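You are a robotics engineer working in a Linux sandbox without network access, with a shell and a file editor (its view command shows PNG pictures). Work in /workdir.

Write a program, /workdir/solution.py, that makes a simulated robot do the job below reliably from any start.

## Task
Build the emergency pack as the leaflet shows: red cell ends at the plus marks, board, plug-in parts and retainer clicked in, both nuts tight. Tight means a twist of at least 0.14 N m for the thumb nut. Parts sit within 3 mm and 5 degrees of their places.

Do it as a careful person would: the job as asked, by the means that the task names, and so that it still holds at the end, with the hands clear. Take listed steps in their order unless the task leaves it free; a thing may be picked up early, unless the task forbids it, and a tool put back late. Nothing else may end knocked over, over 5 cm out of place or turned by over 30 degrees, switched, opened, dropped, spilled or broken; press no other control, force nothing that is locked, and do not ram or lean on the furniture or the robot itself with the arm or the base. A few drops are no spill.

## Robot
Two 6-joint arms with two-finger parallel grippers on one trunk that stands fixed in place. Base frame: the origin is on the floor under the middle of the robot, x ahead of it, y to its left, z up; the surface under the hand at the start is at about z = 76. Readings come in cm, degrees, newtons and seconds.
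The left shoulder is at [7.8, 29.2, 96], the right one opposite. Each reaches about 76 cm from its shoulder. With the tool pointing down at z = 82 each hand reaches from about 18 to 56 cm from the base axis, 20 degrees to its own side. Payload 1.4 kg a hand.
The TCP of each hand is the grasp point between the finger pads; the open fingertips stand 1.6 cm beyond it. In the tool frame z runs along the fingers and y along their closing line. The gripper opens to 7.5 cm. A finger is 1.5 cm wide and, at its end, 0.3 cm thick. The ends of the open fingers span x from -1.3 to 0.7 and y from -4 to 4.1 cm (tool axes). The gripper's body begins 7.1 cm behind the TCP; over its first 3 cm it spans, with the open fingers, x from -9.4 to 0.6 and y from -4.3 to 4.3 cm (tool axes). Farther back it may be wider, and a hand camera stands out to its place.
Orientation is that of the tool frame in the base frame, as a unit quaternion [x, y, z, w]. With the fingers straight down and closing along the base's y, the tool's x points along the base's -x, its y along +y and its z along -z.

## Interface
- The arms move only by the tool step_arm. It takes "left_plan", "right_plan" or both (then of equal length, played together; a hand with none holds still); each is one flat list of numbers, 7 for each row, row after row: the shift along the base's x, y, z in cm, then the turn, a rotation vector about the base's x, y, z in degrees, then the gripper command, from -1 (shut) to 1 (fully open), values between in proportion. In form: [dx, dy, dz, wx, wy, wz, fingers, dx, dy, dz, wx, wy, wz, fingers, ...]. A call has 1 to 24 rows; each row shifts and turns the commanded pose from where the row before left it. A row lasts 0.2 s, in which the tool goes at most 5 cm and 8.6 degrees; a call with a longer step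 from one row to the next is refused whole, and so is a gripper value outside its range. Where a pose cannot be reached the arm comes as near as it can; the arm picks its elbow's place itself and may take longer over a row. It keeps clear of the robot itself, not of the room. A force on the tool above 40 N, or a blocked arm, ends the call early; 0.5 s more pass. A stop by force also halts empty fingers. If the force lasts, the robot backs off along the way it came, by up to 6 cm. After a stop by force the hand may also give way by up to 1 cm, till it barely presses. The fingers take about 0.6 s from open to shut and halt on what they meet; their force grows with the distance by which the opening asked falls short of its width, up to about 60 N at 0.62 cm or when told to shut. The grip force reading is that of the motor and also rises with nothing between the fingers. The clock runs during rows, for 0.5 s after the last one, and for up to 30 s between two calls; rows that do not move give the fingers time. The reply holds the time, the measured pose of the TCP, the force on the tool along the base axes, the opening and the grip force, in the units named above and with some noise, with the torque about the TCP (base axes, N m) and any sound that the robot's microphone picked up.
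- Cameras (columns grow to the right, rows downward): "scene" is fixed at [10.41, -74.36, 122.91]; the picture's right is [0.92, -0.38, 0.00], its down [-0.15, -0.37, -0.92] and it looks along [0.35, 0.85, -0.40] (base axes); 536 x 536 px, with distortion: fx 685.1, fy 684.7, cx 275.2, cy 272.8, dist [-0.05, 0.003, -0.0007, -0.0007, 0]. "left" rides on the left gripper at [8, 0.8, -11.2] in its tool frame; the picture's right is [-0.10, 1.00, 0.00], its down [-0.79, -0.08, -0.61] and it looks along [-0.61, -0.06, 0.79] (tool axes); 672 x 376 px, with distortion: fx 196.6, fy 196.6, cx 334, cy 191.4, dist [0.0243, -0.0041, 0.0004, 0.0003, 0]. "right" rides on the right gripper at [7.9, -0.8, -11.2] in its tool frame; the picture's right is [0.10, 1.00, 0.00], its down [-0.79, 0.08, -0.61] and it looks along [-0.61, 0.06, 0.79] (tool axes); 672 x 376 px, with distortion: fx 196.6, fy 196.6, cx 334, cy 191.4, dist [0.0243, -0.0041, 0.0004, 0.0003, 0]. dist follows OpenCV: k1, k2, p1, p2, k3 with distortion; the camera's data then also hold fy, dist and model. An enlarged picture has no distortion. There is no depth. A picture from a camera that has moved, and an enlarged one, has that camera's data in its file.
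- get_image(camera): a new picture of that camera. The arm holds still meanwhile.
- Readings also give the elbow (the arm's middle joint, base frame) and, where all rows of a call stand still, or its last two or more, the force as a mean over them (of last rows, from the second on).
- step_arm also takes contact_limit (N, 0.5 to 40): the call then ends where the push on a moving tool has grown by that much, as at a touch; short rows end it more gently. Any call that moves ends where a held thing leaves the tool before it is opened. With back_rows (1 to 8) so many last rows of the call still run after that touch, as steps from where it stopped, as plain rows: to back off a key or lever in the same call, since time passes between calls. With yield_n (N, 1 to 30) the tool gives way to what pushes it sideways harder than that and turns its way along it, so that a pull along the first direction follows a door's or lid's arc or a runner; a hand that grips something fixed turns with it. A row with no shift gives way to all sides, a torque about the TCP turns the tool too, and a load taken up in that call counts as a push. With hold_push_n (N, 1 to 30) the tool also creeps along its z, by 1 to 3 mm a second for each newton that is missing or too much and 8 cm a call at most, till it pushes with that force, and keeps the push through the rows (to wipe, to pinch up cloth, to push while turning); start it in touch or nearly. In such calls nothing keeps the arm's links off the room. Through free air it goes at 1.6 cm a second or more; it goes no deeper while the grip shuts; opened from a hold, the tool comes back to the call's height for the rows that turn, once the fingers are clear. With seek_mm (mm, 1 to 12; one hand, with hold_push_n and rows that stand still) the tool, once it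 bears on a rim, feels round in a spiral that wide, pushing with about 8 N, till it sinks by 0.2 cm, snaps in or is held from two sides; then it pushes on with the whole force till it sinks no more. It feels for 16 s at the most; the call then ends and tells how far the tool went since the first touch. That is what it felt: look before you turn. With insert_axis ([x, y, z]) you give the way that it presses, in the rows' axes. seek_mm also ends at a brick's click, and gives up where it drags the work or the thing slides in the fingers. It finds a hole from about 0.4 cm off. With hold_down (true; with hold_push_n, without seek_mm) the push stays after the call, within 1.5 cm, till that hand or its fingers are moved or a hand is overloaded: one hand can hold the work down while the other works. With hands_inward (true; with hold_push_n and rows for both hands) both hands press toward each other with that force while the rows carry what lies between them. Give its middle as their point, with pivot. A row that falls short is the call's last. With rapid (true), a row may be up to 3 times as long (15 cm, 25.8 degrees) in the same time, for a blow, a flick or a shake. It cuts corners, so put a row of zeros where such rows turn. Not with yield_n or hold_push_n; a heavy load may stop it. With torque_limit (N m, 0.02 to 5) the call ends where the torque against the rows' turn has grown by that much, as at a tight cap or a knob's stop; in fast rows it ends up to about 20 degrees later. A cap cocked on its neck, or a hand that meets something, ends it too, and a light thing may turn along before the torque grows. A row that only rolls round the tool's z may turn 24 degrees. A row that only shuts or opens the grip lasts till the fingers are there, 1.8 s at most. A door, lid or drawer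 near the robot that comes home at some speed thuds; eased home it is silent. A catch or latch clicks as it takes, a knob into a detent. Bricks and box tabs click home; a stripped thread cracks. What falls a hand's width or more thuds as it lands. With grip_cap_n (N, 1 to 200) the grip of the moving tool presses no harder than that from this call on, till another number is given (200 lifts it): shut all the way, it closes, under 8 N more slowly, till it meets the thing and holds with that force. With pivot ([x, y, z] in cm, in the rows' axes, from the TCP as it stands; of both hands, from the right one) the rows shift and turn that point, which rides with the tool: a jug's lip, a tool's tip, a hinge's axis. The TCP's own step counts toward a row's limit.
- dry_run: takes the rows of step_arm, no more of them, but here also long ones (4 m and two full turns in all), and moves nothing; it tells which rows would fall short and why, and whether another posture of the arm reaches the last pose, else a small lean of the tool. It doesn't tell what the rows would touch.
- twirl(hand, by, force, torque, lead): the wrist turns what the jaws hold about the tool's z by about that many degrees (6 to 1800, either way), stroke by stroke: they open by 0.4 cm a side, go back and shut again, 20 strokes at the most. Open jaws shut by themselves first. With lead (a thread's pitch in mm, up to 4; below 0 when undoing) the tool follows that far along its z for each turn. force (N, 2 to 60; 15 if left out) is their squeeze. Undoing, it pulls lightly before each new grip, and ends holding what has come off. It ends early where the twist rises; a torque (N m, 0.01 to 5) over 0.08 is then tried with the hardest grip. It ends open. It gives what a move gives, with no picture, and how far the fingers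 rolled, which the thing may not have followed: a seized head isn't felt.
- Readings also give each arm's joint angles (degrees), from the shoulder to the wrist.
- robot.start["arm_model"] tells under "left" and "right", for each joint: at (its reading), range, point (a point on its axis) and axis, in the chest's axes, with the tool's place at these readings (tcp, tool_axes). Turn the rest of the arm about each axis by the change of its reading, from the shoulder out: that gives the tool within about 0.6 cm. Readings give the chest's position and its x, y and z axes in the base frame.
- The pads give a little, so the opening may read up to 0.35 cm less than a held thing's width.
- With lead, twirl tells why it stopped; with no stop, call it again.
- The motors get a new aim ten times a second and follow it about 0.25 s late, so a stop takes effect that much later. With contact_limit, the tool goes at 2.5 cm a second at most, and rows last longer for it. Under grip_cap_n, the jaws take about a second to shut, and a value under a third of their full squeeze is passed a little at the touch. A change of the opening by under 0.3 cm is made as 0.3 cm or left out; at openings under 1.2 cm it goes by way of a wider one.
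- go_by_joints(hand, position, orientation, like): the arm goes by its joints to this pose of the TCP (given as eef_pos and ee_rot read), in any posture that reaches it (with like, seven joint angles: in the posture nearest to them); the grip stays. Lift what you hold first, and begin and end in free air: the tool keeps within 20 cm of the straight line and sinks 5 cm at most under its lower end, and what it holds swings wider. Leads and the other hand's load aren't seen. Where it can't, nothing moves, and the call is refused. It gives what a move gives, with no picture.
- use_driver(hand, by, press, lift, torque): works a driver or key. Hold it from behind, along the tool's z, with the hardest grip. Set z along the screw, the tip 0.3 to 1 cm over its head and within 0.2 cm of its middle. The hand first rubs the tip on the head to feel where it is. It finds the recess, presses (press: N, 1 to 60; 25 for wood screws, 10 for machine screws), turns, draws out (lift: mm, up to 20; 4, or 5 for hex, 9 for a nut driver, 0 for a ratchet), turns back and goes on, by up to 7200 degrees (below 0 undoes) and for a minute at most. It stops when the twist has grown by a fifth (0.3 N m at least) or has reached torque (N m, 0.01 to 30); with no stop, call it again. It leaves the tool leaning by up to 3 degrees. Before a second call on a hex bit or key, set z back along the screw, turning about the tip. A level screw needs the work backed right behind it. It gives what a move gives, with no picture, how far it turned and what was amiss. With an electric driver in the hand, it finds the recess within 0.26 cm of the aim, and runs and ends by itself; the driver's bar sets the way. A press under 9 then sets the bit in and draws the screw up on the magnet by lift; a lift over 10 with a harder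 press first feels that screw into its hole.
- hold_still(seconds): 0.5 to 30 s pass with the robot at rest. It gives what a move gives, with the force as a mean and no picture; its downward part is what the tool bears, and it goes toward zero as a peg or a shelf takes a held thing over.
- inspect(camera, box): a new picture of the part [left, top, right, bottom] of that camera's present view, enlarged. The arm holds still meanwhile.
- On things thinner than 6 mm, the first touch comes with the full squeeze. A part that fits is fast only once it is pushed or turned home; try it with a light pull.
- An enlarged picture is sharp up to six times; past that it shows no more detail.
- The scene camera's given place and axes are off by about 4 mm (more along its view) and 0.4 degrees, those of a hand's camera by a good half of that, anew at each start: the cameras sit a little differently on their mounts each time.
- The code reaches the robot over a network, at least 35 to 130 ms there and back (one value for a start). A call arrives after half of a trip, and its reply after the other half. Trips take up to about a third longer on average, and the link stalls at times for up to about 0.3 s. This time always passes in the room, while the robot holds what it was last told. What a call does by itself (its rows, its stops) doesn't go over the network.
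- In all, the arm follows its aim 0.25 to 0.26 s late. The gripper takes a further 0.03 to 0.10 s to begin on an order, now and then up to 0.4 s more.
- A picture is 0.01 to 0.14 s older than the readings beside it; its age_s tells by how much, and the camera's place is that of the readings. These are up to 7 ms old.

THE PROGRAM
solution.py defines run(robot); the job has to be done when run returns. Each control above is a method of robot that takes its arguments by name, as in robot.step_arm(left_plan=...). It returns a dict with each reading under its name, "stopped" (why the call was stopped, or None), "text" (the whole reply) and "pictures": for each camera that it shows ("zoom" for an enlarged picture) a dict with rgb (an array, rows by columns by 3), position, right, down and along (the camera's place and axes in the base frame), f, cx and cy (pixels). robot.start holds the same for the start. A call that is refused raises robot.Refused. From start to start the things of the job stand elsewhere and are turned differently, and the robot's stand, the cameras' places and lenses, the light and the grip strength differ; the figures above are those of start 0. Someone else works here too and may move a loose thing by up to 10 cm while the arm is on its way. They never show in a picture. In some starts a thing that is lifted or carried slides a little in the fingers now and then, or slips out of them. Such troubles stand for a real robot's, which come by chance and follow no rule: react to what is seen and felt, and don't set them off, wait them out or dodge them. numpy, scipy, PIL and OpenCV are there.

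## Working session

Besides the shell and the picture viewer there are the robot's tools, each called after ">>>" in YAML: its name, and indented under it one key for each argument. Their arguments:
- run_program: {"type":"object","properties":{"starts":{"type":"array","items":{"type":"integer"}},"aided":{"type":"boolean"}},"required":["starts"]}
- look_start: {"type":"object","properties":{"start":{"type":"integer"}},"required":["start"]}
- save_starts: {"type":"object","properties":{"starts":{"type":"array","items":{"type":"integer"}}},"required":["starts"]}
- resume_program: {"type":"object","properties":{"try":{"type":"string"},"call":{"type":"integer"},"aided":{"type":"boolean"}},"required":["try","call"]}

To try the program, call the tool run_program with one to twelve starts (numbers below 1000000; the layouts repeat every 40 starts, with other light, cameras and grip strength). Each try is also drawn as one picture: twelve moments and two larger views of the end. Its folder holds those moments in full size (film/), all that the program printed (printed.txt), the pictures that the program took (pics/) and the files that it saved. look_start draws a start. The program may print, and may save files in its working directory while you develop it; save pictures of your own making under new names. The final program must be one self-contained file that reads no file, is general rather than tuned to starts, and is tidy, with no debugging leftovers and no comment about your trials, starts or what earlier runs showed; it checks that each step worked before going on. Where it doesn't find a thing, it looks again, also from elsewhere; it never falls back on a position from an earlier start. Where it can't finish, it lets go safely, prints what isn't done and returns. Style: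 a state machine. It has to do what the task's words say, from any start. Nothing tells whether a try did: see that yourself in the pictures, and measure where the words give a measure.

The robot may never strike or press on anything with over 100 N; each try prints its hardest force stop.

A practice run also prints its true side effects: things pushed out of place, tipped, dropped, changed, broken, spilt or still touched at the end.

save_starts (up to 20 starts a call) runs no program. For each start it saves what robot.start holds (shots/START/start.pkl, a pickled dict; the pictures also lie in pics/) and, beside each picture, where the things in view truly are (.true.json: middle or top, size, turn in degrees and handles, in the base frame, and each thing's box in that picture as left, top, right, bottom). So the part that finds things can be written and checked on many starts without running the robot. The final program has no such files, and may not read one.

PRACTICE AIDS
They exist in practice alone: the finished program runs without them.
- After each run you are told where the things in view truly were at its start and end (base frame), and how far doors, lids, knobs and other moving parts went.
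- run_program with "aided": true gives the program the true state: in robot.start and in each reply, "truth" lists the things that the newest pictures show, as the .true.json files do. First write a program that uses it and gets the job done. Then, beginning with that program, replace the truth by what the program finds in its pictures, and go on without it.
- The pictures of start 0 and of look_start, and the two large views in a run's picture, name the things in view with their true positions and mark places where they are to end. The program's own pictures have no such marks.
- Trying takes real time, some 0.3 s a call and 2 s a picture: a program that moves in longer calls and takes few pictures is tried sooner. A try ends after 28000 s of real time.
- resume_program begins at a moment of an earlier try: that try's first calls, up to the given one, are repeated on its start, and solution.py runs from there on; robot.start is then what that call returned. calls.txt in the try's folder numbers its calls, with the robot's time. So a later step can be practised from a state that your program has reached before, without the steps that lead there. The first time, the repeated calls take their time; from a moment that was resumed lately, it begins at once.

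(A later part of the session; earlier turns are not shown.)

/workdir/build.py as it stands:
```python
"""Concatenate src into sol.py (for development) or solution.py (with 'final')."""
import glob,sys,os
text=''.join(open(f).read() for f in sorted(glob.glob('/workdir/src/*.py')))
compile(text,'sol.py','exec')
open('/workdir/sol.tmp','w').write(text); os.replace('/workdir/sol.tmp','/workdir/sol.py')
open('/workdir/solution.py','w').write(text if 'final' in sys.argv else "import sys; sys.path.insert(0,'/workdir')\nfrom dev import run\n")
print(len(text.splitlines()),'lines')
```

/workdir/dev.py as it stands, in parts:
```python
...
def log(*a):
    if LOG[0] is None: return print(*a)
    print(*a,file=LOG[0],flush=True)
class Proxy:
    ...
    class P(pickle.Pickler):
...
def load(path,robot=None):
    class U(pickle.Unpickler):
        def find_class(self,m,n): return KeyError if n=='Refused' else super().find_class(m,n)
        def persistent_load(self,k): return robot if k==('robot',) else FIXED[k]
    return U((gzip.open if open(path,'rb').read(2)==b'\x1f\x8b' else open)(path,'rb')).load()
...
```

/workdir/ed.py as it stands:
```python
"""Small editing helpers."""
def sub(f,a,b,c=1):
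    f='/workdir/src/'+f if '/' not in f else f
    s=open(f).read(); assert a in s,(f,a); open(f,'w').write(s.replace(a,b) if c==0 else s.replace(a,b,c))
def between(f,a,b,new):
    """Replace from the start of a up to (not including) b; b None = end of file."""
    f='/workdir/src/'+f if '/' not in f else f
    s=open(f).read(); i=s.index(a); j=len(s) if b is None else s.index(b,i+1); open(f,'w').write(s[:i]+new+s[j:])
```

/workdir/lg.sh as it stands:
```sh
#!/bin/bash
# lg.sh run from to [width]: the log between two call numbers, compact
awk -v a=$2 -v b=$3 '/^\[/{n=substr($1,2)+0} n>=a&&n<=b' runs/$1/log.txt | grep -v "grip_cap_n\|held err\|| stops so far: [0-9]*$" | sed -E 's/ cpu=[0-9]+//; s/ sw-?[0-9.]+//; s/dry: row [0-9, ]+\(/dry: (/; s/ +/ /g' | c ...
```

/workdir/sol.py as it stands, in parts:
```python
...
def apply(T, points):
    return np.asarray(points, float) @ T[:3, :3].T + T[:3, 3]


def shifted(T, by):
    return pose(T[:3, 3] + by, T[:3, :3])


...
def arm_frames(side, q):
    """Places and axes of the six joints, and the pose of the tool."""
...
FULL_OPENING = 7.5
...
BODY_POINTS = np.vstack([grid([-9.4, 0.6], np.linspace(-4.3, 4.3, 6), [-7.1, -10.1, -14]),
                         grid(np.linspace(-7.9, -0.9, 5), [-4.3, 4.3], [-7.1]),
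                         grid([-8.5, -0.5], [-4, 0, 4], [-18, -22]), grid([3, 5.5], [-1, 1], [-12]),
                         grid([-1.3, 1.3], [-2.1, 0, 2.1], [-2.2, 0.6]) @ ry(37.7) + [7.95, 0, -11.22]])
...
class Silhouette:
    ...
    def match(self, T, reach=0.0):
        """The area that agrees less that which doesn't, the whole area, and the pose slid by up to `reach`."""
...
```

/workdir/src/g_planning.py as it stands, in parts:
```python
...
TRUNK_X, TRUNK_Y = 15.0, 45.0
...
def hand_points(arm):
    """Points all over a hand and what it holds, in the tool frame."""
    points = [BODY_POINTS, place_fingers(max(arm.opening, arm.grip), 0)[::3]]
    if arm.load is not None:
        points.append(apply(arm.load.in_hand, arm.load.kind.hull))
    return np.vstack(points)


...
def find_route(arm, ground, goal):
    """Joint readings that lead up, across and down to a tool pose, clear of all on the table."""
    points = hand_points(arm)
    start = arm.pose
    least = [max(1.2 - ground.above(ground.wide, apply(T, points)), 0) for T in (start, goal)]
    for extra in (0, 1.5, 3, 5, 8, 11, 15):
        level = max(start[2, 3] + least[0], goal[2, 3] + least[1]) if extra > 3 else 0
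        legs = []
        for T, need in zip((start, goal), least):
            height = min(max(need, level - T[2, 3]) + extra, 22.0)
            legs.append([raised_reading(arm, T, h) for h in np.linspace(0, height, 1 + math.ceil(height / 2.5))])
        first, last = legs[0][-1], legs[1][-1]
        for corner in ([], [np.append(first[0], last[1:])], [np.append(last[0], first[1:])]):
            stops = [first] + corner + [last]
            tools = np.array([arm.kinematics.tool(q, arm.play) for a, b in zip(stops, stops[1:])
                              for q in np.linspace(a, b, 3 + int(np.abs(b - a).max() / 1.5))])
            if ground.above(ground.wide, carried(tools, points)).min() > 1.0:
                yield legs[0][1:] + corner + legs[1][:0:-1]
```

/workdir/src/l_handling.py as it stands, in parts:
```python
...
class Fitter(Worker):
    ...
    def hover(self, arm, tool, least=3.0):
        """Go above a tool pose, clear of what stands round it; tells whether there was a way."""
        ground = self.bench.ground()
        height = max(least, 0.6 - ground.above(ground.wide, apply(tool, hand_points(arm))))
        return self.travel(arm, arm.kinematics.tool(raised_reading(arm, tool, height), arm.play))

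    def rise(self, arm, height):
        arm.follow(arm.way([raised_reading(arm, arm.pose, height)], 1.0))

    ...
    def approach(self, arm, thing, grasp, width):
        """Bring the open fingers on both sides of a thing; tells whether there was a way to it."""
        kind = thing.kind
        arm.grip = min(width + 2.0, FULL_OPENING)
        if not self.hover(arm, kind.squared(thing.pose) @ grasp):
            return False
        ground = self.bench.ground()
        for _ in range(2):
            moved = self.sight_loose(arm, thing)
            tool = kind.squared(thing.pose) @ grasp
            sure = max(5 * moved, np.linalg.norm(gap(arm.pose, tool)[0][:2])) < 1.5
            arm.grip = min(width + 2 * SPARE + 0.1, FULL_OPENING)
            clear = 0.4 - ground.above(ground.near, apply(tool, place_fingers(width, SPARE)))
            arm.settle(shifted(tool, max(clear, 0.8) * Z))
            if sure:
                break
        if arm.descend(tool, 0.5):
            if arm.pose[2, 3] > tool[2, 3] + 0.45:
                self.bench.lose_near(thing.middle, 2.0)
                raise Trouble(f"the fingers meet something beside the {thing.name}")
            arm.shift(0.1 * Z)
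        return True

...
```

```bash
cd /workdir && ./lg.sh 038_start131 1018 1090 230 | head -40; ./lg.sh 038_start161 1268 1300 230 | head -24; grep -h -B3 "near the robot's body" runs/03[3-8]*/log.txt | grep -E "pick|hover" | cut -c1-140 | head -20
```

```text
[1018] t=1229 CHECK retainer
 133 case s0.73 moved [-0. -0.02 0.03] [ 0. -0. 0.]
 134 seat_retainer s0.77 moved [ 0.02 0.01 -0.04] [-0.9 1.1 -0.2]
[1020] t=1230 CHOOSE retainer
[1020] t=1230 PICK cover
 pick left cover [20.51 9.74 77.3 ] width 5.80 lean/y (15, -4) q [ 45. 4. 151. 15. 79. -48.]
 #1022 step_arm {} F [-0.5, 0.2, -0.9] g 0.1 M 0.0 o 7.47 z 83.16 | stopped in row 16 (left hand): the arm was blocked (arm near the robot's body); the commanded pose is now the measured one | stopped in row 16 (left hand): the ar
 TROUBLE the left arm was stopped in row 16 (left hand): the arm was blocked (arm near the robot's body); the commanded pose is now the measured one
[1022] t=1236 RECOVER cover
[1025] t=1240 CHOOSE cover
[1025] t=1240 PICK cover
 pick left cover [20.51 9.74 77.3 ] width 5.80 lean/y (5, -4) q [ 46. 7. 148. 22. 86. -48.]
 dry: (row 3: the arm would meet the robot's body; short by 1.6 cm and 0.0 degrees; no clear posture reaches the last pose from here; it does with the
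 dry: (row 4: the arm would meet the robot's body; short by 1.7 cm and 0.0 degrees; no clear posture reaches the last pose from here; it does with the
 dry: (row 5: the arm would meet the robot's body; short by 1.7 cm and 0.0 degrees; no clear posture reaches the last pose from here; it does with the
 -> False opening 7.47
 pick left cover [20.51 9.74 77.3 ] width 5.80 lean/y (15, -4) q [ 39. 1. 154. 16. 78. -54.]
 dry: (row 3: the arm would meet the robot's body; short by 1.1 cm and 0.0 degrees; no clear posture reaches the last pose from here; it does with the
 dry: (row 4: the arm would meet the robot's body; short by 1.1 cm and 0.0 degrees; no clear posture reaches the last pose from here; it does with the
 dry: (row 5: the arm would meet the robot's body; short by 1.0 cm and 0.0 degrees; no clear posture reaches the last pose from here; it does with the
 -> False opening 7.47
 pick left cover [20.51 9.74 77.3 ] width 5.80 lean/y (25, -4) q [ 37. -0. 157. 9. 69. -54.]
 dry: (row 3: the arm would meet the robot's body; short by 1.5 cm and 0.0 degrees; no clear posture reaches the last pose from here; it does with the
 dry: (row 4: the arm would meet the robot's body; short by 1.6 cm and 0.0 degrees; no clear posture reaches the last pose from here; it does with the
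 dry: (row 5: the arm would meet the robot's body; short by 1.6 cm and 0.0 degrees; no clear posture reaches the last pose from here; it does with the
 -> False opening 7.47
 pick left cover [20.51 9.74 77.3 ] width 5.80 lean/y (25, -4) q [ 31. -2. 159. 12. 68. -61.]
 dry: (row 3: the arm would meet the robot's body; short by 1.2 cm and 0.0 degrees; no clear posture reaches the last pose from here; it does with the
 dry: (row 6: the arm would meet the robot's body; short by 1.3 cm and 0.0 degrees; no clear posture reaches the last pose from here; it does with the
 dry: (row 5: the arm would meet the robot's body; short by 1.3 cm and 0.0 degrees; no clear posture reaches the last pose from here; it does with the
 -> False opening 7.47
 pick right cover [20.51 9.74 77.3 ] width 5.80 lean/y (5, 176) q [ 71. 49. 81. 46. 89. -15.]
 #1042 step_arm {} F [0.3, 0.9, 0.1] g 0.0 M 0.0 o 7.51 z 84.51 | stopped in row 22 (right hand): the arm was blocked (arm near the robot's body); the commanded pose is now the measured one | stopped in row 22 (right hand): the ar
 TROUBLE the right arm was stopped in row 22 (right hand): the arm was blocked (arm near the robot's body); the commanded pose is now the measured one
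[1042] t=1252 RECOVER cover
[1045] t=1256 CHOOSE cover
[1045] t=1256 PICK cover
 pick right cover [20.51 9.74 77.3 ] width 5.80 lean/y (15, 176) q [ 71. 45. 88. 33. 86. -15.]
 dry: (row 2: the arm would meet the robot's body; short by 1.5 cm and 2.0 degrees; no clear posture reaches the last pose from here)
 dry: (row 4: the arm would meet the robot's body; short by 1.2 cm and 2.0 degrees; no clear posture reaches the last pose from here)
[1268] t=1429 CHECK retainer
 160 case s0.78 moved [0.04 0.06 0.03] [0.1 0.2 0. ]
 161 seat_retainer s0.85 moved [ 0.01 -0.02 -0.05] [ 0.2 -0.5 -0.1]
[1270] t=1430 CHOOSE retainer
[1270] t=1430 PICK cover
 pick left cover [21.69 3.41 77.3 ] width 5.80 lean/y (15, 1) q [ 57. 18. 134. 16. 82. -32.]
 #1272 step_arm {} F [-1.2, 0.6, -0.4] g 0.1 M -0.02 o 7.5 z 83.86 | stopped in row 7 (left hand): the arm was blocked (arm near the robot's body); the commanded pose is now the measured one | stopped in row 7 (left hand): the arm
 TROUBLE the left arm was stopped in row 7 (left hand): the arm was blocked (arm near the robot's body); the commanded pose is now the measured one
[1272] t=1435 RECOVER cover
[1275] t=1439 CHOOSE cover
[1275] t=1439 PICK cover
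 pick left cover [21.69 3.41 77.3 ] width 5.80 lean/y (10, 1) q [ 55. 16. 135. 20. 84. -34.]
 dry: (row 3: the arm would meet the robot's body; short by 1.8 cm and 0.0 degrees; no clear posture reaches the last pose from here; it does with the
 dry: (row 4: the arm would meet the robot's body; short by 1.9 cm and 0.0 degrees; no clear posture reaches the last pose from here; it does with the
 -> False opening 7.5
 pick left cover [21.69 3.41 77.3 ] width 5.80 lean/y (5, 1) q [ 60. 24. 124. 28. 88. -29.]
 dry: (row 3: the arm would meet the robot's body; short by 1.9 cm and 0.0 degrees; no clear posture reaches the last pose from here; it does with the
 dry: (row 4: the arm would meet the robot's body; short by 1.7 cm and 0.0 degrees; no clear posture reaches the last pose from here; it does with the
 -> False opening 7.5
 pick left cover [21.69 3.41 77.3 ] width 5.80 lean/y (0, 1) q [ 59. 23. 126. 31. 90. -31.]
 dry: (row 3: the arm would meet the robot's body; short by 1.7 cm and 0.0 degrees; no clear posture reaches the last pose from here; it does with the
 dry: (row 4: the arm would meet the robot's body; short by 1.6 cm and 0.0 degrees; no clear posture reaches the last pose from here; it does with the
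 dry: (row 3: the arm would meet the robot's body; short by 0.5 cm and 1.0 degrees; no clear posture reaches the last pose from here; it does with 
 -> False opening 7.5
  pick left cover [20.6   9.83 77.3 ] width 5.80 lean/y (20, -4) q [ 44.   3. 152.  11.  75. -48.]
  pick left cover [20.6   9.83 77.3 ] width 5.80 lean/y (30, 176) q [ -1.  14. 161.   7.  60.  84.]
  pick right cover [20.6   9.83 77.3 ] width 5.80 lean/y (10, 176) q [ 70.  45.  88.  38.  87. -16.]
  pick left cover [20.71  9.82 77.27] width 5.80 lean/y (20, -4) q [ 34.  -1. 157.  13.  73. -58.]
  pick right cover [20.71  9.82 77.27] width 5.80 lean/y (15, 176) q [ 70.  41.  95.  30.  86. -16.]
  pick left cover [20.62  9.79 77.3 ] width 5.80 lean/y (15, -4) q [ 47.   6. 149.  15.  79. -46.]
  pick right cover [20.62  9.79 77.3 ] width 5.80 lean/y (10, 176) q [ 70.  44.  88.  38.  87. -16.]
  pick left cover [20.65  9.76 77.3 ] width 5.80 lean/y (15, -4) q [ 47.   6. 149.  15.  79. -46.]
  pick right cover [20.65  9.76 77.3 ] width 5.80 lean/y (15, 176) q [ 70.  40.  96.  29.  86. -16.]
  pick left cover [20.53  9.67 77.3 ] width 5.80 lean/y (15, -4) q [ 45.   4. 151.  15.  79. -48.]
  pick right cover [20.53  9.67 77.3 ] width 5.80 lean/y (5, 176) q [ 71.  49.  81.  46.  89. -15.]
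  pick left cover [20.51  9.74 77.3 ] width 5.80 lean/y (15, -4) q [ 45.   4. 151.  15.  79. -48.]
  pick right cover [20.51  9.74 77.3 ] width 5.80 lean/y (5, 176) q [ 71.  49.  81.  46.  89. -15.]
  pick left cover [21.69  3.41 77.3 ] width 5.80 lean/y (15, 1) q [ 57.  18. 134.  16.  82. -32.]
```

```bash
cd /workdir && cat > tmp/a.py <<'E'
from dev import *
import glob,re
for run in sorted(glob.glob('runs/03[0-8]*')):
    try: L=open(run+'/log.txt').read().split('\n')
    except: continue
    for i,l in enumerate(L):
        if 'TROUBLE' in l and "robot's body" in l:
            m=re.match(r'\[(\d+)\]',L[i+1]); side='left' if 'the left arm' in l else 'right'
            try: job,*_=load(f'{run}/st/{int(m.group(1)):04d}_RECOVER.pkl')
            except Exception as e: print(run,e); continue
            a=[a for a in job.worker.arms if a.side==side][0]; p,_,T=arm_frames(side,a.q); P=apply(T,BODY_POINTS)
            print(run[5:],side,'q',a.q.round(),'tcp',T[:3,3].round(1),'wrist',p[3].round(1),p[4].round(1),'body minx',P[P[:,0].argmin()].round(1))
E
./py tmp/a.py
```

```text
031_start1 left q [ 59.  25. 108.  44.  89. -28.] tcp [24.5  3.  83.4] wrist [ 24.1  -0.2 107.6] [ 24.3  -0.5 100.2] body minx [19.8  4.2 97.3]
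033_start91 left q [ 42.  -5. 144.  27.  75. -47.] tcp [22.3 13.9 83.2] wrist [ 21.1  16.5 107.5] [ 22.4  15.4 100.3] body minx [18.   7.5 93.1]
033_start91 right q [ 65.  37.  85.  45.  86. -15.] tcp [23.9  9.4 84.9] wrist [ 23.4   8.1 109.3] [ 24.1   9.7 102.1] body minx [19.2  6.1 98.4]
033_start91 left q [ 37. -10. 147.  32.  74. -58.] tcp [21.8 16.8 83.8] wrist [ 20.7  19.  108.2] [ 21.8  18.2 100.9] body minx [16.7 10.8 93.5]
033_start91 right q [ 65.  33.  91.  38.  84. -15.] tcp [23.8  9.4 85.1] wrist [ 22.9   6.3 109.4] [ 23.8   8.4 102.3] body minx [18.9  5.1 98.3]
033_start91 left q [ 43.  -3. 141.  32.  79. -49.] tcp [22.8 14.6 83.8] wrist [ 21.7  15.4 108.3] [ 22.6  14.5 101. ] body minx [18.   7.5 93. ]
033_start91 right q [ 64.  36.  86.  44.  86. -15.] tcp [24.7  8.7 85. ] wrist [ 24.    7.4 109.4] [ 24.8   9.  102.2] body minx [19.8  5.5 98.5]
033_start91 left q [ 43.  -4. 142.  31.  79. -49.] tcp [22.6 14.6 83.6] wrist [ 21.5  15.6 108. ] [ 22.4  14.6 100.8] body minx [17.9  7.6 92.8]
033_start91 right q [ 63.  32.  92.  38.  84. -16.] tcp [25.3  8.5 85.2] wrist [ 24.2   5.4 109.4] [ 25.2   7.4 102.4] body minx [20.3  4.3 98.3]
034_start91 left q [ 43.  -5. 144.  31.  78. -50.] tcp [21.9 15.2 83.2] wrist [ 21.   16.2 107.7] [ 21.9  15.3 100.4] body minx [17.1  8.3 92.6]
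034_start91 right q [ 65.  40.  79.  52.  88. -14.] tcp [24.7  8.5 84.9] wrist [ 24.6   9.2 109.3] [ 25.1  10.3 102. ] body minx [20.   6.6 98.7]
038_start131 left q [ 42.  -5. 144.  31.  78. -51.] tcp [21.9 15.3 83.2] wrist [ 21.1  16.3 107.6] [ 22.   15.5 100.3] body minx [17.1  8.5 92.6]
038_start131 right q [ 66.  42.  78.  52.  87. -15.] tcp [23.8  9.5 84.5] wrist [ 23.8  10.1 108.9] [ 24.2  11.2 101.6] body minx [19.2  7.3 98.3]
038_start161 left q [ 56.  11. 126.  29.  82. -31.] tcp [23.4  4.8 83.9] wrist [ 21.9   6.7 108.2] [ 23.    5.2 101. ] body minx [18.6  9.1 97. ]
```

```bash
cd /workdir && cat > tmp/e.py <<'E'
from ed import *
sub('g_planning.py','''    points = hand_points(arm)
    start = arm.pose
''','''    points = hand_points(arm)
    off_trunk = max(TRUNK_X + 1.5 - apply(arm.pose, points)[:, 0].min(), 0)
    start = shifted(arm.pose, off_trunk * X)
''')
sub('l_handling.py','''        arm.grip = min(width + 2.0, FULL_OPENING)
        if not self.hover(''','''        arm.grip = min(width + 2.0, FULL_OPENING)
        if arm.grip == FULL_OPENING > arm.opening + 0.5:
            self.rise(arm, 3.0)      # the fingers open meanwhile, so that the way is tried with the hand's full width
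        if not self.hover(''')
E
PYTHONPATH=. python3 tmp/e.py && python3 build.py && echo "{'limit':9000,'resume':'/workdir/runs/038_start160/st/1526_CARRY.pkl'}" > cfg.txt
```

```text
3142 lines
```

>>> resume_program:
  try: "038_start160"
  call: 1526

```text
start 160: the program ran to its end; ended at 2151 s after 219 calls; force stops 0; side effects: none; picture: runs/039_start160/film.png
truly, at the start (base frame, cm): pack case middle [39.2, 5.8, 78.5], turned -90.0 degrees; battery cell middle [28.8, -13.8, 77.0], turned -136.0 degrees; battery cell middle [32.8, -20.2, 77.3], turned 76.0 degrees; battery cell middle [47.4, -28.1, 76.7], turned -54.0 degrees; pack cover middle [23.3, 9.3, 77.3], turned 94.0 degrees; control board middle [51.4, -9.4, 77.0], turned 81.0 degrees; fuse carrier middle [46.2, 42.2, 77.1], turned -42.0 degrees; current selector middle [24.9, 32.3, 76.6], turned 60.0 degrees; test button middle [51.8, 4.7, 76.5], turned -12.0 degrees; lamp terminal middle [30.6, 19.8, 76.5], turned -35.0 degrees; mains terminal middle [29.5, 31.7, 76.5], turned -156.0 degrees; cell retainer middle [38.3, 32.8, 77.5], turned 163.0 degrees; thumb nut middle [31.4, -0.1, 76.6], turned -91.0 degrees; thumb nut middle [22.3, -11.1, 76.6], turned -122.0 degrees; kitting block middle [43.8, 35.4, 76.6], turned -117.0 degrees; cell rest middle [29.9, -22.1, 76.8], turned -81.0 degrees
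truly, at the end (base frame, cm): pack case middle [39.9, 6.6, 78.5], turned -89.0 degrees; battery cell middle [39.7, 17.0, 77.2], turned -89.0 degrees; battery cell middle [39.9, 11.4, 77.2], turned -89.0 degrees; battery cell middle [39.7, 14.1, 77.2], turned -89.0 degrees; pack cover middle [39.9, 6.5, 78.7], turned -89.0 degrees; control board middle [39.9, 2.2, 77.7], turned -90.0 degrees; fuse carrier middle [39.9, 8.0, 77.9], turned 90.0 degrees; current selector middle [39.9, 5.8, 77.9], turned -90.0 degrees; test button middle [40.0, 0.2, 78.6], turned -91.0 degrees; lamp terminal middle [40.0, -1.8, 77.9], turned -90.0 degrees; mains terminal middle [40.0, -3.8, 77.9], turned 90.0 degrees; cell retainer middle [39.8, 14.1, 77.8], turned -89.0 degrees; thumb nut middle [40.0, -6.1, 80.6], turned 98.0 degrees; thumb nut middle [39.8, 19.3, 80.6], turned 161.0 degrees; kitting block middle [44.3, 35.7, 76.6], turned -116.0 degrees; cell rest middle [29.9, -22.1, 76.8], turned -81.0 degrees
The pack is built.
```

```bash
cd /workdir && echo "{'limit':9000}" > cfg.txt && python3 build.py
```

```text
3142 lines
```

>>> run_program:
  starts: [171,201,170,172,173,175,176,177,178,179,200,203]

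```text
start 171: the program ran to its end; ended at 1995 s after 1695 calls; force stops 0; side effects: none; picture: runs/040_start171/film.png
truly, at the start (base frame, cm): pack case middle [37.0, 6.6, 78.5], turned -78.0 degrees; battery cell middle [51.1, -3.9, 76.7], turned 60.0 degrees; battery cell middle [51.6, -17.5, 76.7], turned -90.0 degrees; battery cell middle [33.2, -28.7, 77.0], turned 163.0 degrees; pack cover middle [21.3, 10.2, 77.3], turned -93.0 degrees; control board middle [55.5, -26.2, 77.0], turned -38.0 degrees; fuse carrier middle [23.1, 28.3, 76.5], turned 108.0 degrees; current selector middle [27.7, 46.7, 76.6], turned 171.0 degrees; test button middle [46.2, 14.2, 76.5], turned -75.0 degrees; lamp terminal middle [54.3, 4.8, 76.5], turned -102.0 degrees; mains terminal middle [22.9, 43.8, 76.5], turned -146.0 degrees; cell retainer middle [51.5, 20.9, 76.9], turned 178.0 degrees; thumb nut middle [23.7, -10.0, 76.6], turned 143.0 degrees; thumb nut middle [28.6, -24.2, 76.6], turned 111.0 degrees; cell rest middle [36.0, -20.0, 76.8], turned -90.0 degrees; kitting block middle [40.0, 36.0, 76.6], turned -90.0 degrees
truly, at the end (base frame, cm): pack case middle [37.7, 7.4, 78.5], turned -81.0 degrees; battery cell middle [37.1, 12.1, 77.2], turned -81.0 degrees; battery cell middle [36.3, 17.7, 77.2], turned -81.0 degrees; battery cell middle [36.7, 14.9, 77.2], turned -81.0 degrees; pack cover middle [37.8, 7.4, 78.7], turned -81.0 degrees; control board middle [38.4, 3.1, 77.7], turned -82.0 degrees; fuse carrier middle [37.6, 8.8, 77.9], turned -81.0 degrees; current selector middle [37.9, 6.7, 77.9], turned 98.0 degrees; test button middle [38.7, 1.1, 78.6], turned -80.0 degrees; mains terminal middle [39.3, -2.8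, 77.9], turned 98.0 degrees; cell retainer middle [36.6, 14.9, 77.8], turned -81.0 degrees; thumb nut middle [35.8, 20.0, 80.6], turned 56.0 degrees; thumb nut middle [39.7, -5.1, 80.6], turned -74.0 degrees; kitting block middle [40.0, 36.0, 76.6], turned -90.0 degrees; cell rest middle [36.0, -20.0, 76.8], turned -90.0 degrees
The pack is built.

start 201: the program ran to its end; ended at 2157 s after 1752 calls; force stops 0; side effects: none; picture: runs/040_start201/film.png
truly, at the start (base frame, cm): pack case middle [38.1, 7.0, 78.5], turned -85.0 degrees; battery cell middle [46.9, -18.6, 76.7], turned 162.0 degrees; battery cell middle [30.9, -27.7, 76.7], turned 68.0 degrees; battery cell middle [46.9, -25.2, 76.7], turned 140.0 degrees; pack cover middle [22.1, 3.0, 77.3], turned -90.0 degrees; control board middle [57.5, -28.0, 77.0], turned -119.0 degrees; fuse carrier middle [50.6, 48.1, 76.5], turned 139.0 degrees; current selector middle [58.0, 37.9, 76.6], turned -169.0 degrees; test button middle [27.6, 12.9, 76.5], turned -91.0 degrees; lamp terminal middle [26.1, 32.5, 76.5], turned -116.0 degrees; mains terminal middle [52.9, 39.5, 76.5], turned -80.0 degrees; cell retainer middle [34.2, 38.9, 77.5], turned -141.0 degrees; thumb nut middle [28.3, -10.0, 76.6], turned -151.0 degrees; thumb nut middle [29.3, -16.0, 76.6], turned 97.0 degrees; kitting block middle [40.0, 36.0, 76.6], turned -90.0 degrees; cell rest middle [36.0, -20.0, 76.8], turned -90.0 degrees
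truly, at the end (base frame, cm): pack case middle [38.5, 7.8, 78.5], turned -85.0 degrees; battery cell middle [37.7, 18.0, 77.2], turned -85.0 degrees; battery cell middle [38.1, 12.4, 77.2], turned -85.0 degrees; battery cell middle [37.8, 15.2, 77.2], turned -85.0 degrees; pack cover middle [38.5, 7.7, 78.7], turned -85.0 degrees; control board middle [38.9, 3.4, 77.7], turned -85.0 degrees; fuse carrier middle [38.3, 9.2, 77.9], turned -84.0 degrees; test button middle [39.1, 1.4, 78.6], turned -84.0 degrees; lamp terminal middle [39.2, -0.6, 77.9], turned -85.0 degrees; cell retainer middle [37.9, 15.2, 77.8], turned 94.0 degrees; thumb nut middle [37.4, 20.4, 80.6], turned 43.0 degrees; thumb nut middle [39.6, -4.9, 80.6], turned -56.0 degrees; kitting block middle [40.0, 36.0, 76.6], turned -90.0 degrees; cell rest middle [36.0, -20.0, 76.8], turned -90.0 degrees
The pack is built.

start 170: the program ran to its end; ended at 2454 s after 2102 calls; force stops 0; side effects: none; picture: runs/040_start170/film.png
truly, at the start (base frame, cm): pack case middle [55.0, 2.4, 78.5], turned -79.0 degrees; battery cell middle [43.5, -21.4, 77.3], turned 1.0 degrees; battery cell middle [45.2, -37.7, 76.7], turned 104.0 degrees; battery cell middle [49.3, -31.0, 76.7], turned -30.0 degrees; pack cover middle [37.0, 0.6, 77.3], turned -55.0 degrees; control board middle [58.9, -21.1, 77.0], turned 91.0 degrees; fuse carrier middle [65.2, 7.7, 76.5], turned -165.0 degrees; current selector middle [37.0, 16.5, 76.6], turned 155.0 degrees; test button middle [47.0, 46.0, 76.5], turned -76.0 degrees; lamp terminal middle [66.1, 20.9, 76.5], turned 60.0 degrees; mains terminal middle [49.0, 35.4, 77.1], turned -97.0 degrees; cell retainer middle [47.1, 24.8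, 77.5], turned 32.0 degrees; thumb nut middle [31.2, -23.9, 76.6], turned 64.0 degrees; thumb nut middle [35.9, -38.1, 76.6], turned -83.0 degrees; cell rest middle [40.7, -23.0, 76.8], turned -90.0 degrees; kitting block middle [52.4, 28.6, 76.6], turned -89.0 degrees
truly, at the end (base frame, cm): pack case middle [33.9, -3.1, 78.5], turned -98.0 degrees; battery cell middle [34.6, 1.6, 77.2], turned -98.0 degrees; battery cell middle [35.3, 7.1, 77.2], turned -98.0 degrees; pack cover middle [34.0, -3.2, 78.7], turned -98.0 degrees; control board middle [33.4, -7.5, 77.7], turned -97.0 degrees; current selector middle [33.8, -3.9, 77.9], turned 83.0 degrees; test button middle [33.1, -9.4, 78.6], turned -97.0 degrees; mains terminal middle [32.6, -13.4, 77.9], turned 83.0 degrees; cell retainer middle [34.9, 4.3, 77.8], turned 83.0 degrees; thumb nut middle [32.3, -15.7, 80.6], turned -76.0 degrees; thumb nut middle [35.6, 9.5, 80.6], turned 163.0 degrees; cell rest middle [40.7, -23.0, 76.8], turned -90.0 degrees; kitting block middle [52.5, 28.5, 76.6], turned -89.0 degrees
The pack is built.

start 172: the program ran to its end; ended at 2455 s after 1972 calls; force stops 0; side effects: none; picture: runs/040_start172/film.png
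truly, at the start (base frame, cm): pack case middle [45.2, 7.0, 78.5], turned -90.0 degrees; battery cell middle [42.2, -17.3, 77.5], turned -89.0 degrees; battery cell middle [34.9, -20.6, 76.7], turned -76.0 degrees; battery cell middle [41.0, -33.4, 76.7], turned 106.0 degrees; pack cover middle [31.4, 7.5, 77.3], turned -64.0 degrees; control board middle [56.0, -25.7, 77.0], turned 25.0 degrees; fuse carrier middle [35.7, 25.0, 76.5], turned 22.0 degrees; current selector middle [50.7, 15.8, 76.6], turned 90.0 degrees; test button middle [47.4, 32.8, 77.1], turned 23.0 degrees; lamp terminal middle [52.9, 49.6, 77.1], turned 125.0 degrees; mains terminal middle [29.7, 26.7, 76.5], turned 141.0 degrees; cell retainer middle [39.5, 36.1, 77.5], turned 116.0 degrees; thumb nut middle [28.6, -14.8, 76.6], turned -124.0 degrees; thumb nut middle [28.7, -24.5, 76.6], turned 61.0 degrees; cell rest middle [42.3, -21.4, 76.8], turned -89.0 degrees; kitting block middle [46.9, 40.4, 76.6], turned -94.0 degrees
truly, at the end (base frame, cm): pack case middle [38.9, 5.0, 78.5], turned -91.0 degrees; battery cell middle [39.1, 15.2, 77.2], turned -92.0 degrees; battery cell middle [39.0, 12.5, 77.2], turned -92.0 degrees; battery cell middle [39.0, 9.7, 77.2], turned -91.0 degrees; pack cover middle [38.9, 4.9, 78.7], turned -91.0 degrees; control board middle [38.8, 0.6, 77.7], turned -91.0 degrees; fuse carrier middle [38.9, 6.4, 77.9], turned 89.0 degrees; current selector middle [38.9, 4.2, 77.9], turned 89.0 degrees; test button middle [38.7, -1.4, 78.6], turned -91.0 degrees; lamp terminal middle [38.7, -3.4, 77.9], turned 89.0 degrees; mains terminal middle [38.6, -5.4, 77.9], turned 88.0 degrees; cell retainer middle [39.1, 12.5, 77.8], turned -91.0 degrees; thumb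 nut middle [39.2, 17.7, 80.6], turned 66.0 degrees; thumb nut middle [38.6, -7.7, 80.6], turned 50.0 degrees; kitting block middle [47.0, 40.4, 76.6], turned -94.0 degrees; cell rest middle [42.3, -21.4, 76.8], turned -89.0 degrees
The pack is built.

start 173: the program ran to its end; ended at 2232 s after 1827 calls; force stops 0; side effects: none; picture: runs/040_start173/film.png
truly, at the start (base frame, cm): pack case middle [60.6, -6.2, 78.5], turned -79.0 degrees; battery cell middle [53.3, -26.3, 76.7], turned 1.0 degrees; battery cell middle [59.4, -29.6, 76.7], turned 27.0 degrees; battery cell middle [55.1, -38.5, 76.7], turned 164.0 degrees; pack cover middle [39.8, -10.3, 77.3], turned -73.0 degrees; control board middle [66.3, -33.3, 77.0], turned -83.0 degrees; fuse carrier middle [36.5, 30.5, 76.5], turned -61.0 degrees; current selector middle [67.1, 16.3, 76.6], turned -29.0 degrees; test button middle [41.4, 12.2, 76.5], turned -62.0 degrees; lamp terminal middle [66.6, 36.3, 76.5], turned -13.0 degrees; mains terminal middle [54.7, 30.4, 77.1], turned 83.0 degrees; cell retainer middle [49.1, 12.3, 77.5], turned 130.0 degrees; thumb nut middle [39.5, -30.8, 76.6], turned -149.0 degrees; thumb nut middle [48.1, -45.4, 76.6], turned -53.0 degrees; kitting block middle [55.0, 21.0, 76.6], turned -90.0 degrees; cell rest middle [49.1, -33.6, 76.8], turned -91.0 degrees
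truly, at the end (base frame, cm): pack case middle [40.9, -9.4, 78.5], turned -80.0 degrees; battery cell middle [39.6, -1.9, 77.2], turned -80.0 degrees; battery cell middle [40.1, -4.7, 77.2], turned -80.0 degrees; battery cell middle [39.2, 0.8, 77.2], turned -80.0 degrees; pack cover middle [40.9, -9.5, 78.7], turned -80.0 degrees; control board middle [41.6, -13.7, 77.7], turned -80.0 degrees; fuse carrier middle [40.6, -8.0, 77.9], turned 100.0 degrees; current selector middle [41.0, -10.2, 77.9], turned -80.0 degrees; test button middle [42.0, -15.7, 78.6], turned 100.0 degrees; mains terminal middle [42.6, -19.6, 77.9], turned 100.0 degrees; cell retainer middle [39.6, -2.0, 77.8], turned -80.0 degrees; thumb nut middle [43.0, -21.9, 80.6], turned 45.0 degrees; thumb nut middle [38.8, 3.2, 80.6], turned 173.0 degrees; cell rest middle [49.1, -33.6, 76.8], turned -91.0 degrees; kitting block middle [55.1, 21.0, 76.6], turned -90.0 degrees
The pack is built.

start 175: the program ran to its end; ended at 2272 s after 1737 calls; force stops 0; side effects: none; picture: runs/040_start175/film.png
truly, at the start (base frame, cm): pack case middle [45.0, 7.0, 78.5], turned -90.0 degrees; battery cell middle [41.0, -16.0, 77.5], turned -90.0 degrees; battery cell middle [50.4, -23.9, 76.7], turned 138.0 degrees; battery cell middle [46.5, -33.5, 76.7], turned -158.0 degrees; pack cover middle [36.5, 2.4, 77.3], turned -92.0 degrees; control board middle [54.2, -14.4, 77.0], turned 179.0 degrees; fuse carrier middle [54.7, 20.6, 76.5], turned 107.0 degrees; current selector middle [55.7, 26.2, 76.6], turned 128.0 degrees; test button middle [43.0, 35.3, 77.1], turned 16.0 degrees; lamp terminal middle [28.8, 15.2, 76.5], turned 16.0 degrees; mains terminal middle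 [53.4, 47.7, 77.1], turned 30.0 degrees; cell retainer middle [53.4, 6.2, 76.9], turned 43.0 degrees; thumb nut middle [31.8, -18.1, 76.6], turned -147.0 degrees; thumb nut middle [28.4, -12.3, 76.6], turned -36.0 degrees; cell rest middle [41.0, -20.0, 76.8], turned -90.0 degrees; kitting block middle [46.3, 39.8, 76.6], turned -97.0 degrees
truly, at the end (base frame, cm): pack case middle [36.1, 5.3, 78.5], turned -100.0 degrees; battery cell middle [37.9, 15.5, 77.2], turned -100.0 degrees; battery cell middle [36.9, 10.0, 77.2], turned -100.0 degrees; battery cell middle [37.5, 12.8, 77.2], turned -100.0 degrees; pack cover middle [36.1, 5.3, 78.7], turned -100.0 degrees; control board middle [35.3, 1.0, 77.7], turned -100.0 degrees; fuse carrier middle [36.3, 6.7, 77.9], turned -100.0 degrees; current selector middle [35.9, 4.6, 77.9], turned 80.0 degrees; test button middle [35.0, -1.0, 78.6], turned -101.0 degrees; lamp terminal middle [34.6, -2.9, 77.9], turned 81.0 degrees; mains terminal middle [34.3, -4.9, 77.9], turned -100.0 degrees; cell retainer middle [37.4, 12.7, 77.8], turned 80.0 degrees; thumb nut middle [33.9, -7.2, 80.6], turned 10.0 degrees; thumb nut middle [38.3, 17.9, 80.6], turned -154.0 degrees; kitting block middle [46.3, 39.8, 76.6], turned -97.0 degrees; cell rest middle [41.0, -20.0, 76.8], turned -90.0 degrees
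The pack is built.

start 176: the program ran to its end; ended at 2052 s after 1738 calls; force stops 0; side effects: none; picture: runs/040_start176/film.png
truly, at the start (base frame, cm): pack case middle [35.0, -3.0, 78.5], turned -90.0 degrees; battery cell middle [29.0, -22.5, 76.7], turned 169.0 degrees; battery cell middle [30.4, -34.5, 77.5], turned -101.0 degrees; battery cell middle [26.5, -42.0, 77.1], turned 152.0 degrees; pack cover middle [22.7, -2.1, 77.3], turned -90.0 degrees; control board middle [43.0, -30.7, 77.0], turned -67.0 degrees; fuse carrier middle [19.4, 22.4, 76.5], turned 157.0 degrees; current selector middle [42.9, 4.2, 76.6], turned -47.0 degrees; test button middle [40.7, 9.9, 76.5], turned -124.0 degrees; lamp terminal middle [40.4, 31.6, 77.1], turned -8.0 degrees; mains terminal middle [28.7, -4.9, 76.5], turned -43.0 degrees; cell retainer middle [34.9, 17.6, 77.5], turned -120.0 degrees; thumb nut middle [34.3, -23.2, 76.6], turned 98.0 degrees; thumb nut middle [17.8, -44.6, 76.6], turned 12.0 degrees; kitting block middle [34.8, 26.7, 76.6], turned -74.0 degrees; cell rest middle [30.4, -34.5, 76.8], turned -101.0 degrees
truly, at the end (base frame, cm): pack case middle [35.6, -2.9, 78.5], turned -95.0 degrees; battery cell middle [36.2, 4.5, 77.2], turned -95.0 degrees; battery cell middle [36.5, 7.3, 77.2], turned -95.0 degrees; pack cover middle [35.6, -2.9, 78.7], turned -95.0 degrees; control board middle [35.2, -7.3, 77.7], turned -95.0 degrees; fuse carrier middle [35.7, -1.5, 77.9], turned 85.0 degrees; current selector middle [35.5, -3.7, 77.9], turned 86.0 degrees; test button middle [35.0, -9.3, 78.6], turned 176.0 degrees; lamp terminal middle [34.9, -11.3, 77.9], turned 85.0 degrees; mains terminal middle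 [34.7, -13.3, 77.9], turned 85.0 degrees; cell retainer middle [36.2, 4.6, 77.8], turned -94.0 degrees; thumb nut middle [34.5, -15.6, 80.6], turned -108.0 degrees; thumb nut middle [36.6, 9.8, 80.6], turned -21.0 degrees; cell rest middle [30.4, -34.5, 76.8], turned -101.0 degrees; kitting block middle [34.8, 26.7, 76.6], turned -74.0 degrees
The pack is built.

start 177: the program ran to its end; ended at 2568 s after 1982 calls; force stops 0; side effects: none; picture: runs/040_start177/film.png
truly, at the start (base frame, cm): pack case middle [40.0, 12.0, 78.5], turned -90.0 degrees; battery cell middle [32.5, -3.8, 77.2], turned 19.0 degrees; battery cell middle [32.7, -24.6, 76.7], turned -46.0 degrees; battery cell middle [53.3, -13.1, 76.7], turned 142.0 degrees; pack cover middle [22.5, 15.3, 77.3], turned 82.0 degrees; control board middle [49.9, 5.2, 77.0], turned -75.0 degrees; fuse carrier middle [36.5, 32.2, 77.1], turned 17.0 degrees; current selector middle [53.4, 21.0, 76.6], turned 149.0 degrees; test button middle [53.7, 43.3, 76.5], turned -7.0 degrees; lamp terminal middle [57.3, 25.1, 76.5], turned -80.0 degrees; mains terminal middle [33.6, 54.0, 76.5], turned -27.0 degrees; cell retainer middle [44.3, 42.0, 77.5], turned 145.0 degrees; thumb nut middle [22.0, -15.7, 76.6], turned 14.0 degrees; thumb nut middle [23.5, -21.1, 76.6], turned -21.0 degrees; cell rest middle [33.5, -10.7, 76.8], turned -80.0 degrees; kitting block middle [40.0, 41.0, 76.6], turned -90.0 degrees
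truly, at the end (base frame, cm): pack case middle [41.2, 12.4, 78.5], turned -89.0 degrees; battery cell middle [41.0, 22.7, 77.2], turned -89.0 degrees; battery cell middle [41.1, 19.8, 77.2], turned -89.0 degrees; battery cell middle [41.1, 17.1, 77.2], turned -89.0 degrees; pack cover middle [41.3, 12.3, 78.7], turned -89.0 degrees; control board middle [41.3, 8.0, 77.7], turned -89.0 degrees; fuse carrier middle [41.2, 13.8, 77.9], turned -89.0 degrees; current selector middle [41.3, 11.6, 77.9], turned 91.0 degrees; test button middle [41.4, 6.0, 78.6], turned 90.0 degrees; lamp terminal middle [41.4, 4.0, 77.9], turned 91.0 degrees; mains terminal middle [41.4, 2.0, 77.9], turned 91.0 degrees; cell retainer middle [41.1, 19.9, 77.8], turned -89.0 degrees; thumb nut middle [41.0, 25.1, 80.6], turned -74.0 degrees; thumb nut middle [41.5, -0.3, 80.6], turned -177.0 degrees; kitting block middle [40.6, 40.9, 76.6], turned -88.0 degrees; cell rest middle [33.5, -10.7, 76.8], turned -80.0 degrees
The pack is built.

start 178: the program ran to its end; ended at 2171 s after 1809 calls; force stops 0; side effects: none; picture: runs/040_start178/film.png
truly, at the start (base frame, cm): pack case middle [54.3, 9.3, 78.5], turned -90.0 degrees; battery cell middle [50.4, -13.9, 77.5], turned -88.0 degrees; battery cell middle [38.0, -32.8, 76.7], turned -65.0 degrees; battery cell middle [58.8, -20.7, 76.7], turned 36.0 degrees; pack cover middle [38.4, 9.2, 77.3], turned -100.0 degrees; control board middle [66.0, -4.9, 77.0], turned -71.0 degrees; fuse carrier middle [62.9, 32.9, 76.5], turned 27.0 degrees; current selector middle [61.8, 25.9, 76.6], turned -74.0 degrees; test button middle [65.5, 8.0, 76.5], turned -112.0 degrees; lamp terminal middle [49.2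, 28.9, 77.1], turned -126.0 degrees; mains terminal middle [49.1, 50.5, 76.9], turned 59.0 degrees; cell retainer middle [39.3, 33.1, 77.4], turned -1.0 degrees; thumb nut middle [41.1, -16.1, 76.6], turned -162.0 degrees; thumb nut middle [43.3, -26.0, 76.6], turned 64.0 degrees; cell rest middle [50.6, -18.0, 76.8], turned -88.0 degrees; kitting block middle [48.9, 39.4, 76.6], turned -106.0 degrees
truly, at the end (base frame, cm): pack case middle [40.5, 7.7, 78.5], turned -92.0 degrees; battery cell middle [40.9, 17.9, 77.2], turned -93.0 degrees; battery cell middle [40.8, 15.1, 77.2], turned -93.0 degrees; battery cell middle [40.8, 12.4, 77.2], turned -92.0 degrees; pack cover middle [40.5, 7.6, 78.7], turned -93.0 degrees; current selector middle [40.5, 6.9, 77.9], turned 87.0 degrees; test button middle [40.2, 1.3, 78.6], turned -3.0 degrees; lamp terminal middle [40.1, -0.7, 77.9], turned -93.0 degrees; mains terminal middle [40.0, -2.7, 77.9], turned -93.0 degrees; cell retainer middle [40.8, 15.1, 77.8], turned 88.0 degrees; thumb nut middle [41.0, 20.3, 80.6], turned -35.0 degrees; thumb nut middle [40.0, -5.0, 80.6], turned 10.0 degrees; kitting block middle [48.9, 39.4, 76.6], turned -106.0 degrees; cell rest middle [50.6, -17.9, 76.8], turned -88.0 degrees
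The pack is built.

start 179: the program ran to its end; ended at 2389 s after 1909 calls; force stops 0; side effects: none; picture: runs/040_start179/film.png
truly, at the start (base frame, cm): pack case middle [55.0, -3.0, 78.5], turned -90.0 degrees; battery cell middle [43.0, -14.0, 76.7], turned -94.0 degrees; battery cell middle [50.5, -34.2, 77.5], turned -89.0 degrees; battery cell middle [55.8, -22.1, 76.7], turned -37.0 degrees; pack cover middle [40.5, 7.4, 77.3], turned 84.0 degrees; control board middle [71.6, -26.8, 77.0], turned 91.0 degrees; fuse carrier middle [42.9, 28.7, 76.5], turned -30.0 degrees; current selector middle [48.2, 7.2, 76.6], turned 97.0 degrees; test button middle [62.5, 38.3, 77.1], turned -33.0 degrees; lamp terminal middle [63.0, -13.6, 76.5], turned 145.0 degrees; mains terminal middle [49.1, -10.7, 76.5], turned -148.0 degrees; cell retainer middle [52.2, 21.4, 77.5], turned 124.0 degrees; thumb nut middle [40.1, -22.2, 76.6], turned -137.0 degrees; thumb nut middle [44.6, -21.9, 76.6], turned 165.0 degrees; cell rest middle [50.5, -34.1, 76.8], turned -89.0 degrees; kitting block middle [56.5, 29.3, 76.6], turned -85.0 degrees
truly, at the end (base frame, cm): pack case middle [40.5, 6.9, 78.5], turned -89.0 degrees; battery cell middle [40.4, 17.2, 77.2], turned -90.0 degrees; battery cell middle [40.4, 11.7, 77.2], turned -89.0 degrees; battery cell middle [40.4, 14.4, 77.2], turned -89.0 degrees; pack cover middle [40.5, 6.9, 78.7], turned -89.0 degrees; control board middle [40.5, 2.5, 77.7], turned -89.0 degrees; fuse carrier middle [40.4, 8.3, 77.9], turned -89.0 degrees; current selector middle [40.4, 6.1, 77.9], turned -89.0 degrees; test button middle [40.6, 0.5, 78.6], turned 0.0 degrees; lamp terminal middle [40.6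, -1.5, 77.9], turned -88.0 degrees; mains terminal middle [40.6, -3.5, 77.9], turned 91.0 degrees; thumb nut middle [40.6, -5.8, 80.6], turned -173.0 degrees; thumb nut middle [40.3, 19.6, 80.6], turned -44.0 degrees; cell rest middle [50.5, -34.1, 76.8], turned -89.0 degrees; kitting block middle [56.5, 29.3, 76.6], turned -85.0 degrees
The pack is built.

start 200: the program ran to its end; ended at 2118 s after 1768 calls; force stops 0; side effects: none; picture: runs/040_start200/film.png
truly, at the start (base frame, cm): pack case middle [39.2, 5.8, 78.5], turned -90.0 degrees; battery cell middle [28.8, -13.8, 77.0], turned -136.0 degrees; battery cell middle [32.8, -20.1, 77.3], turned 76.0 degrees; battery cell middle [47.4, -28.1, 76.7], turned -54.0 degrees; pack cover middle [23.3, 9.3, 77.3], turned 94.0 degrees; control board middle [51.4, -9.4, 77.0], turned 81.0 degrees; fuse carrier middle [46.2, 42.2, 77.1], turned -42.0 degrees; current selector middle [24.9, 32.3, 76.6], turned 60.0 degrees; test button middle [51.8, 4.7, 76.5], turned -12.0 degrees; lamp terminal middle [30.6, 19.9, 76.5], turned -35.0 degrees; mains terminal middle [29.5, 31.7, 76.5], turned -156.0 degrees; cell retainer middle [38.2, 32.8, 77.5], turned 163.0 degrees; thumb nut middle [31.4, 0.0, 76.6], turned -91.0 degrees; thumb nut middle [22.3, -11.1, 76.6], turned -122.0 degrees; cell rest middle [29.9, -22.1, 76.8], turned -81.0 degrees; kitting block middle [43.8, 35.5, 76.6], turned -117.0 degrees
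truly, at the end (base frame, cm): pack case middle [40.3, 6.7, 78.5], turned -90.0 degrees; battery cell middle [40.4, 17.0, 77.2], turned -90.0 degrees; battery cell middle [40.4, 11.4, 77.2], turned -90.0 degrees; battery cell middle [40.3, 14.1, 77.2], turned -90.0 degrees; pack cover middle [40.3, 6.7, 78.7], turned -90.0 degrees; control board middle [40.3, 2.3, 77.7], turned -90.0 degrees; fuse carrier middle [40.4, 8.1, 77.9], turned -91.0 degrees; current selector middle [40.3, 5.9, 77.9], turned 90.0 degrees; test button middle [40.3, 0.3, 78.6], turned -2.0 degrees; lamp terminal middle [40.3, -1.7, 77.9], turned -91.0 degrees; mains terminal middle [40.3, -3.7, 77.9], turned 90.0 degrees; cell retainer middle [40.4, 14.2, 77.8], turned -90.0 degrees; thumb nut middle [40.3, -6.0, 80.6], turned 124.0 degrees; thumb nut middle [40.4, 19.4, 80.6], turned 118.0 degrees; kitting block middle [43.7, 35.4, 76.6], turned -117.0 degrees; cell rest middle [29.9, -22.1, 76.8], turned -81.0 degrees
The pack is built.

start 203: the program ran to its end; ended at 2058 s after 1734 calls; force stops 0; side effects: none; picture: runs/040_start203/film.png
truly, at the start (base frame, cm): pack case middle [37.7, 6.0, 78.5], turned -85.0 degrees; battery cell middle [37.3, -12.7, 76.7], turned -128.0 degrees; battery cell middle [44.8, -25.3, 76.7], turned -46.0 degrees; battery cell middle [21.9, -30.6, 76.7], turned 97.0 degrees; pack cover middle [23.7, 0.6, 77.3], turned 101.0 degrees; control board middle [50.0, -9.7, 77.0], turned -120.0 degrees; fuse carrier middle [27.1, 27.2, 76.5], turned 157.0 degrees; current selector middle [40.6, 41.8, 77.2], turned 76.0 degrees; test button middle [54.5, 23.2, 76.5], turned -94.0 degrees; lamp terminal middle [44.9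, 7.8, 76.5], turned -157.0 degrees; mains terminal middle [50.3, 8.9, 76.5], turned 10.0 degrees; cell retainer middle [39.5, 27.6, 77.5], turned -116.0 degrees; thumb nut middle [21.7, -21.3, 76.6], turned -28.0 degrees; thumb nut middle [28.5, -30.4, 76.6], turned -113.0 degrees; kitting block middle [43.7, 33.8, 76.6], turned -90.0 degrees; cell rest middle [36.0, -25.0, 76.8], turned -90.0 degrees
truly, at the end (base frame, cm): pack case middle [38.5, 6.7, 78.5], turned -86.0 degrees; battery cell middle [37.9, 16.9, 77.2], turned -86.0 degrees; battery cell middle [37.9, 14.2, 77.2], turned -86.0 degrees; battery cell middle [38.1, 11.4, 77.2], turned -86.0 degrees; pack cover middle [38.4, 6.7, 78.7], turned -86.0 degrees; control board middle [38.8, 2.3, 77.7], turned -86.0 degrees; fuse carrier middle [38.4, 8.1, 77.9], turned 94.0 degrees; current selector middle [38.5, 5.9, 77.9], turned 94.0 degrees; test button middle [38.9, 0.3, 78.6], turned 94.0 degrees; lamp terminal middle [39.1, -1.7, 77.9], turned -87.0 degrees; mains terminal middle [39.2, -3.7, 77.9], turned -85.0 degrees; cell retainer middle [38.0, 14.2, 77.8], turned 94.0 degrees; thumb nut middle [37.6, 19.4, 80.6], turned -130.0 degrees; thumb nut middle [39.3, -6.0, 80.6], turned 71.0 degrees; kitting block middle [43.9, 33.8, 76.6], turned -90.0 degrees; cell rest middle [36.0, -25.0, 76.8], turned -90.0 degrees
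The pack is built.
```

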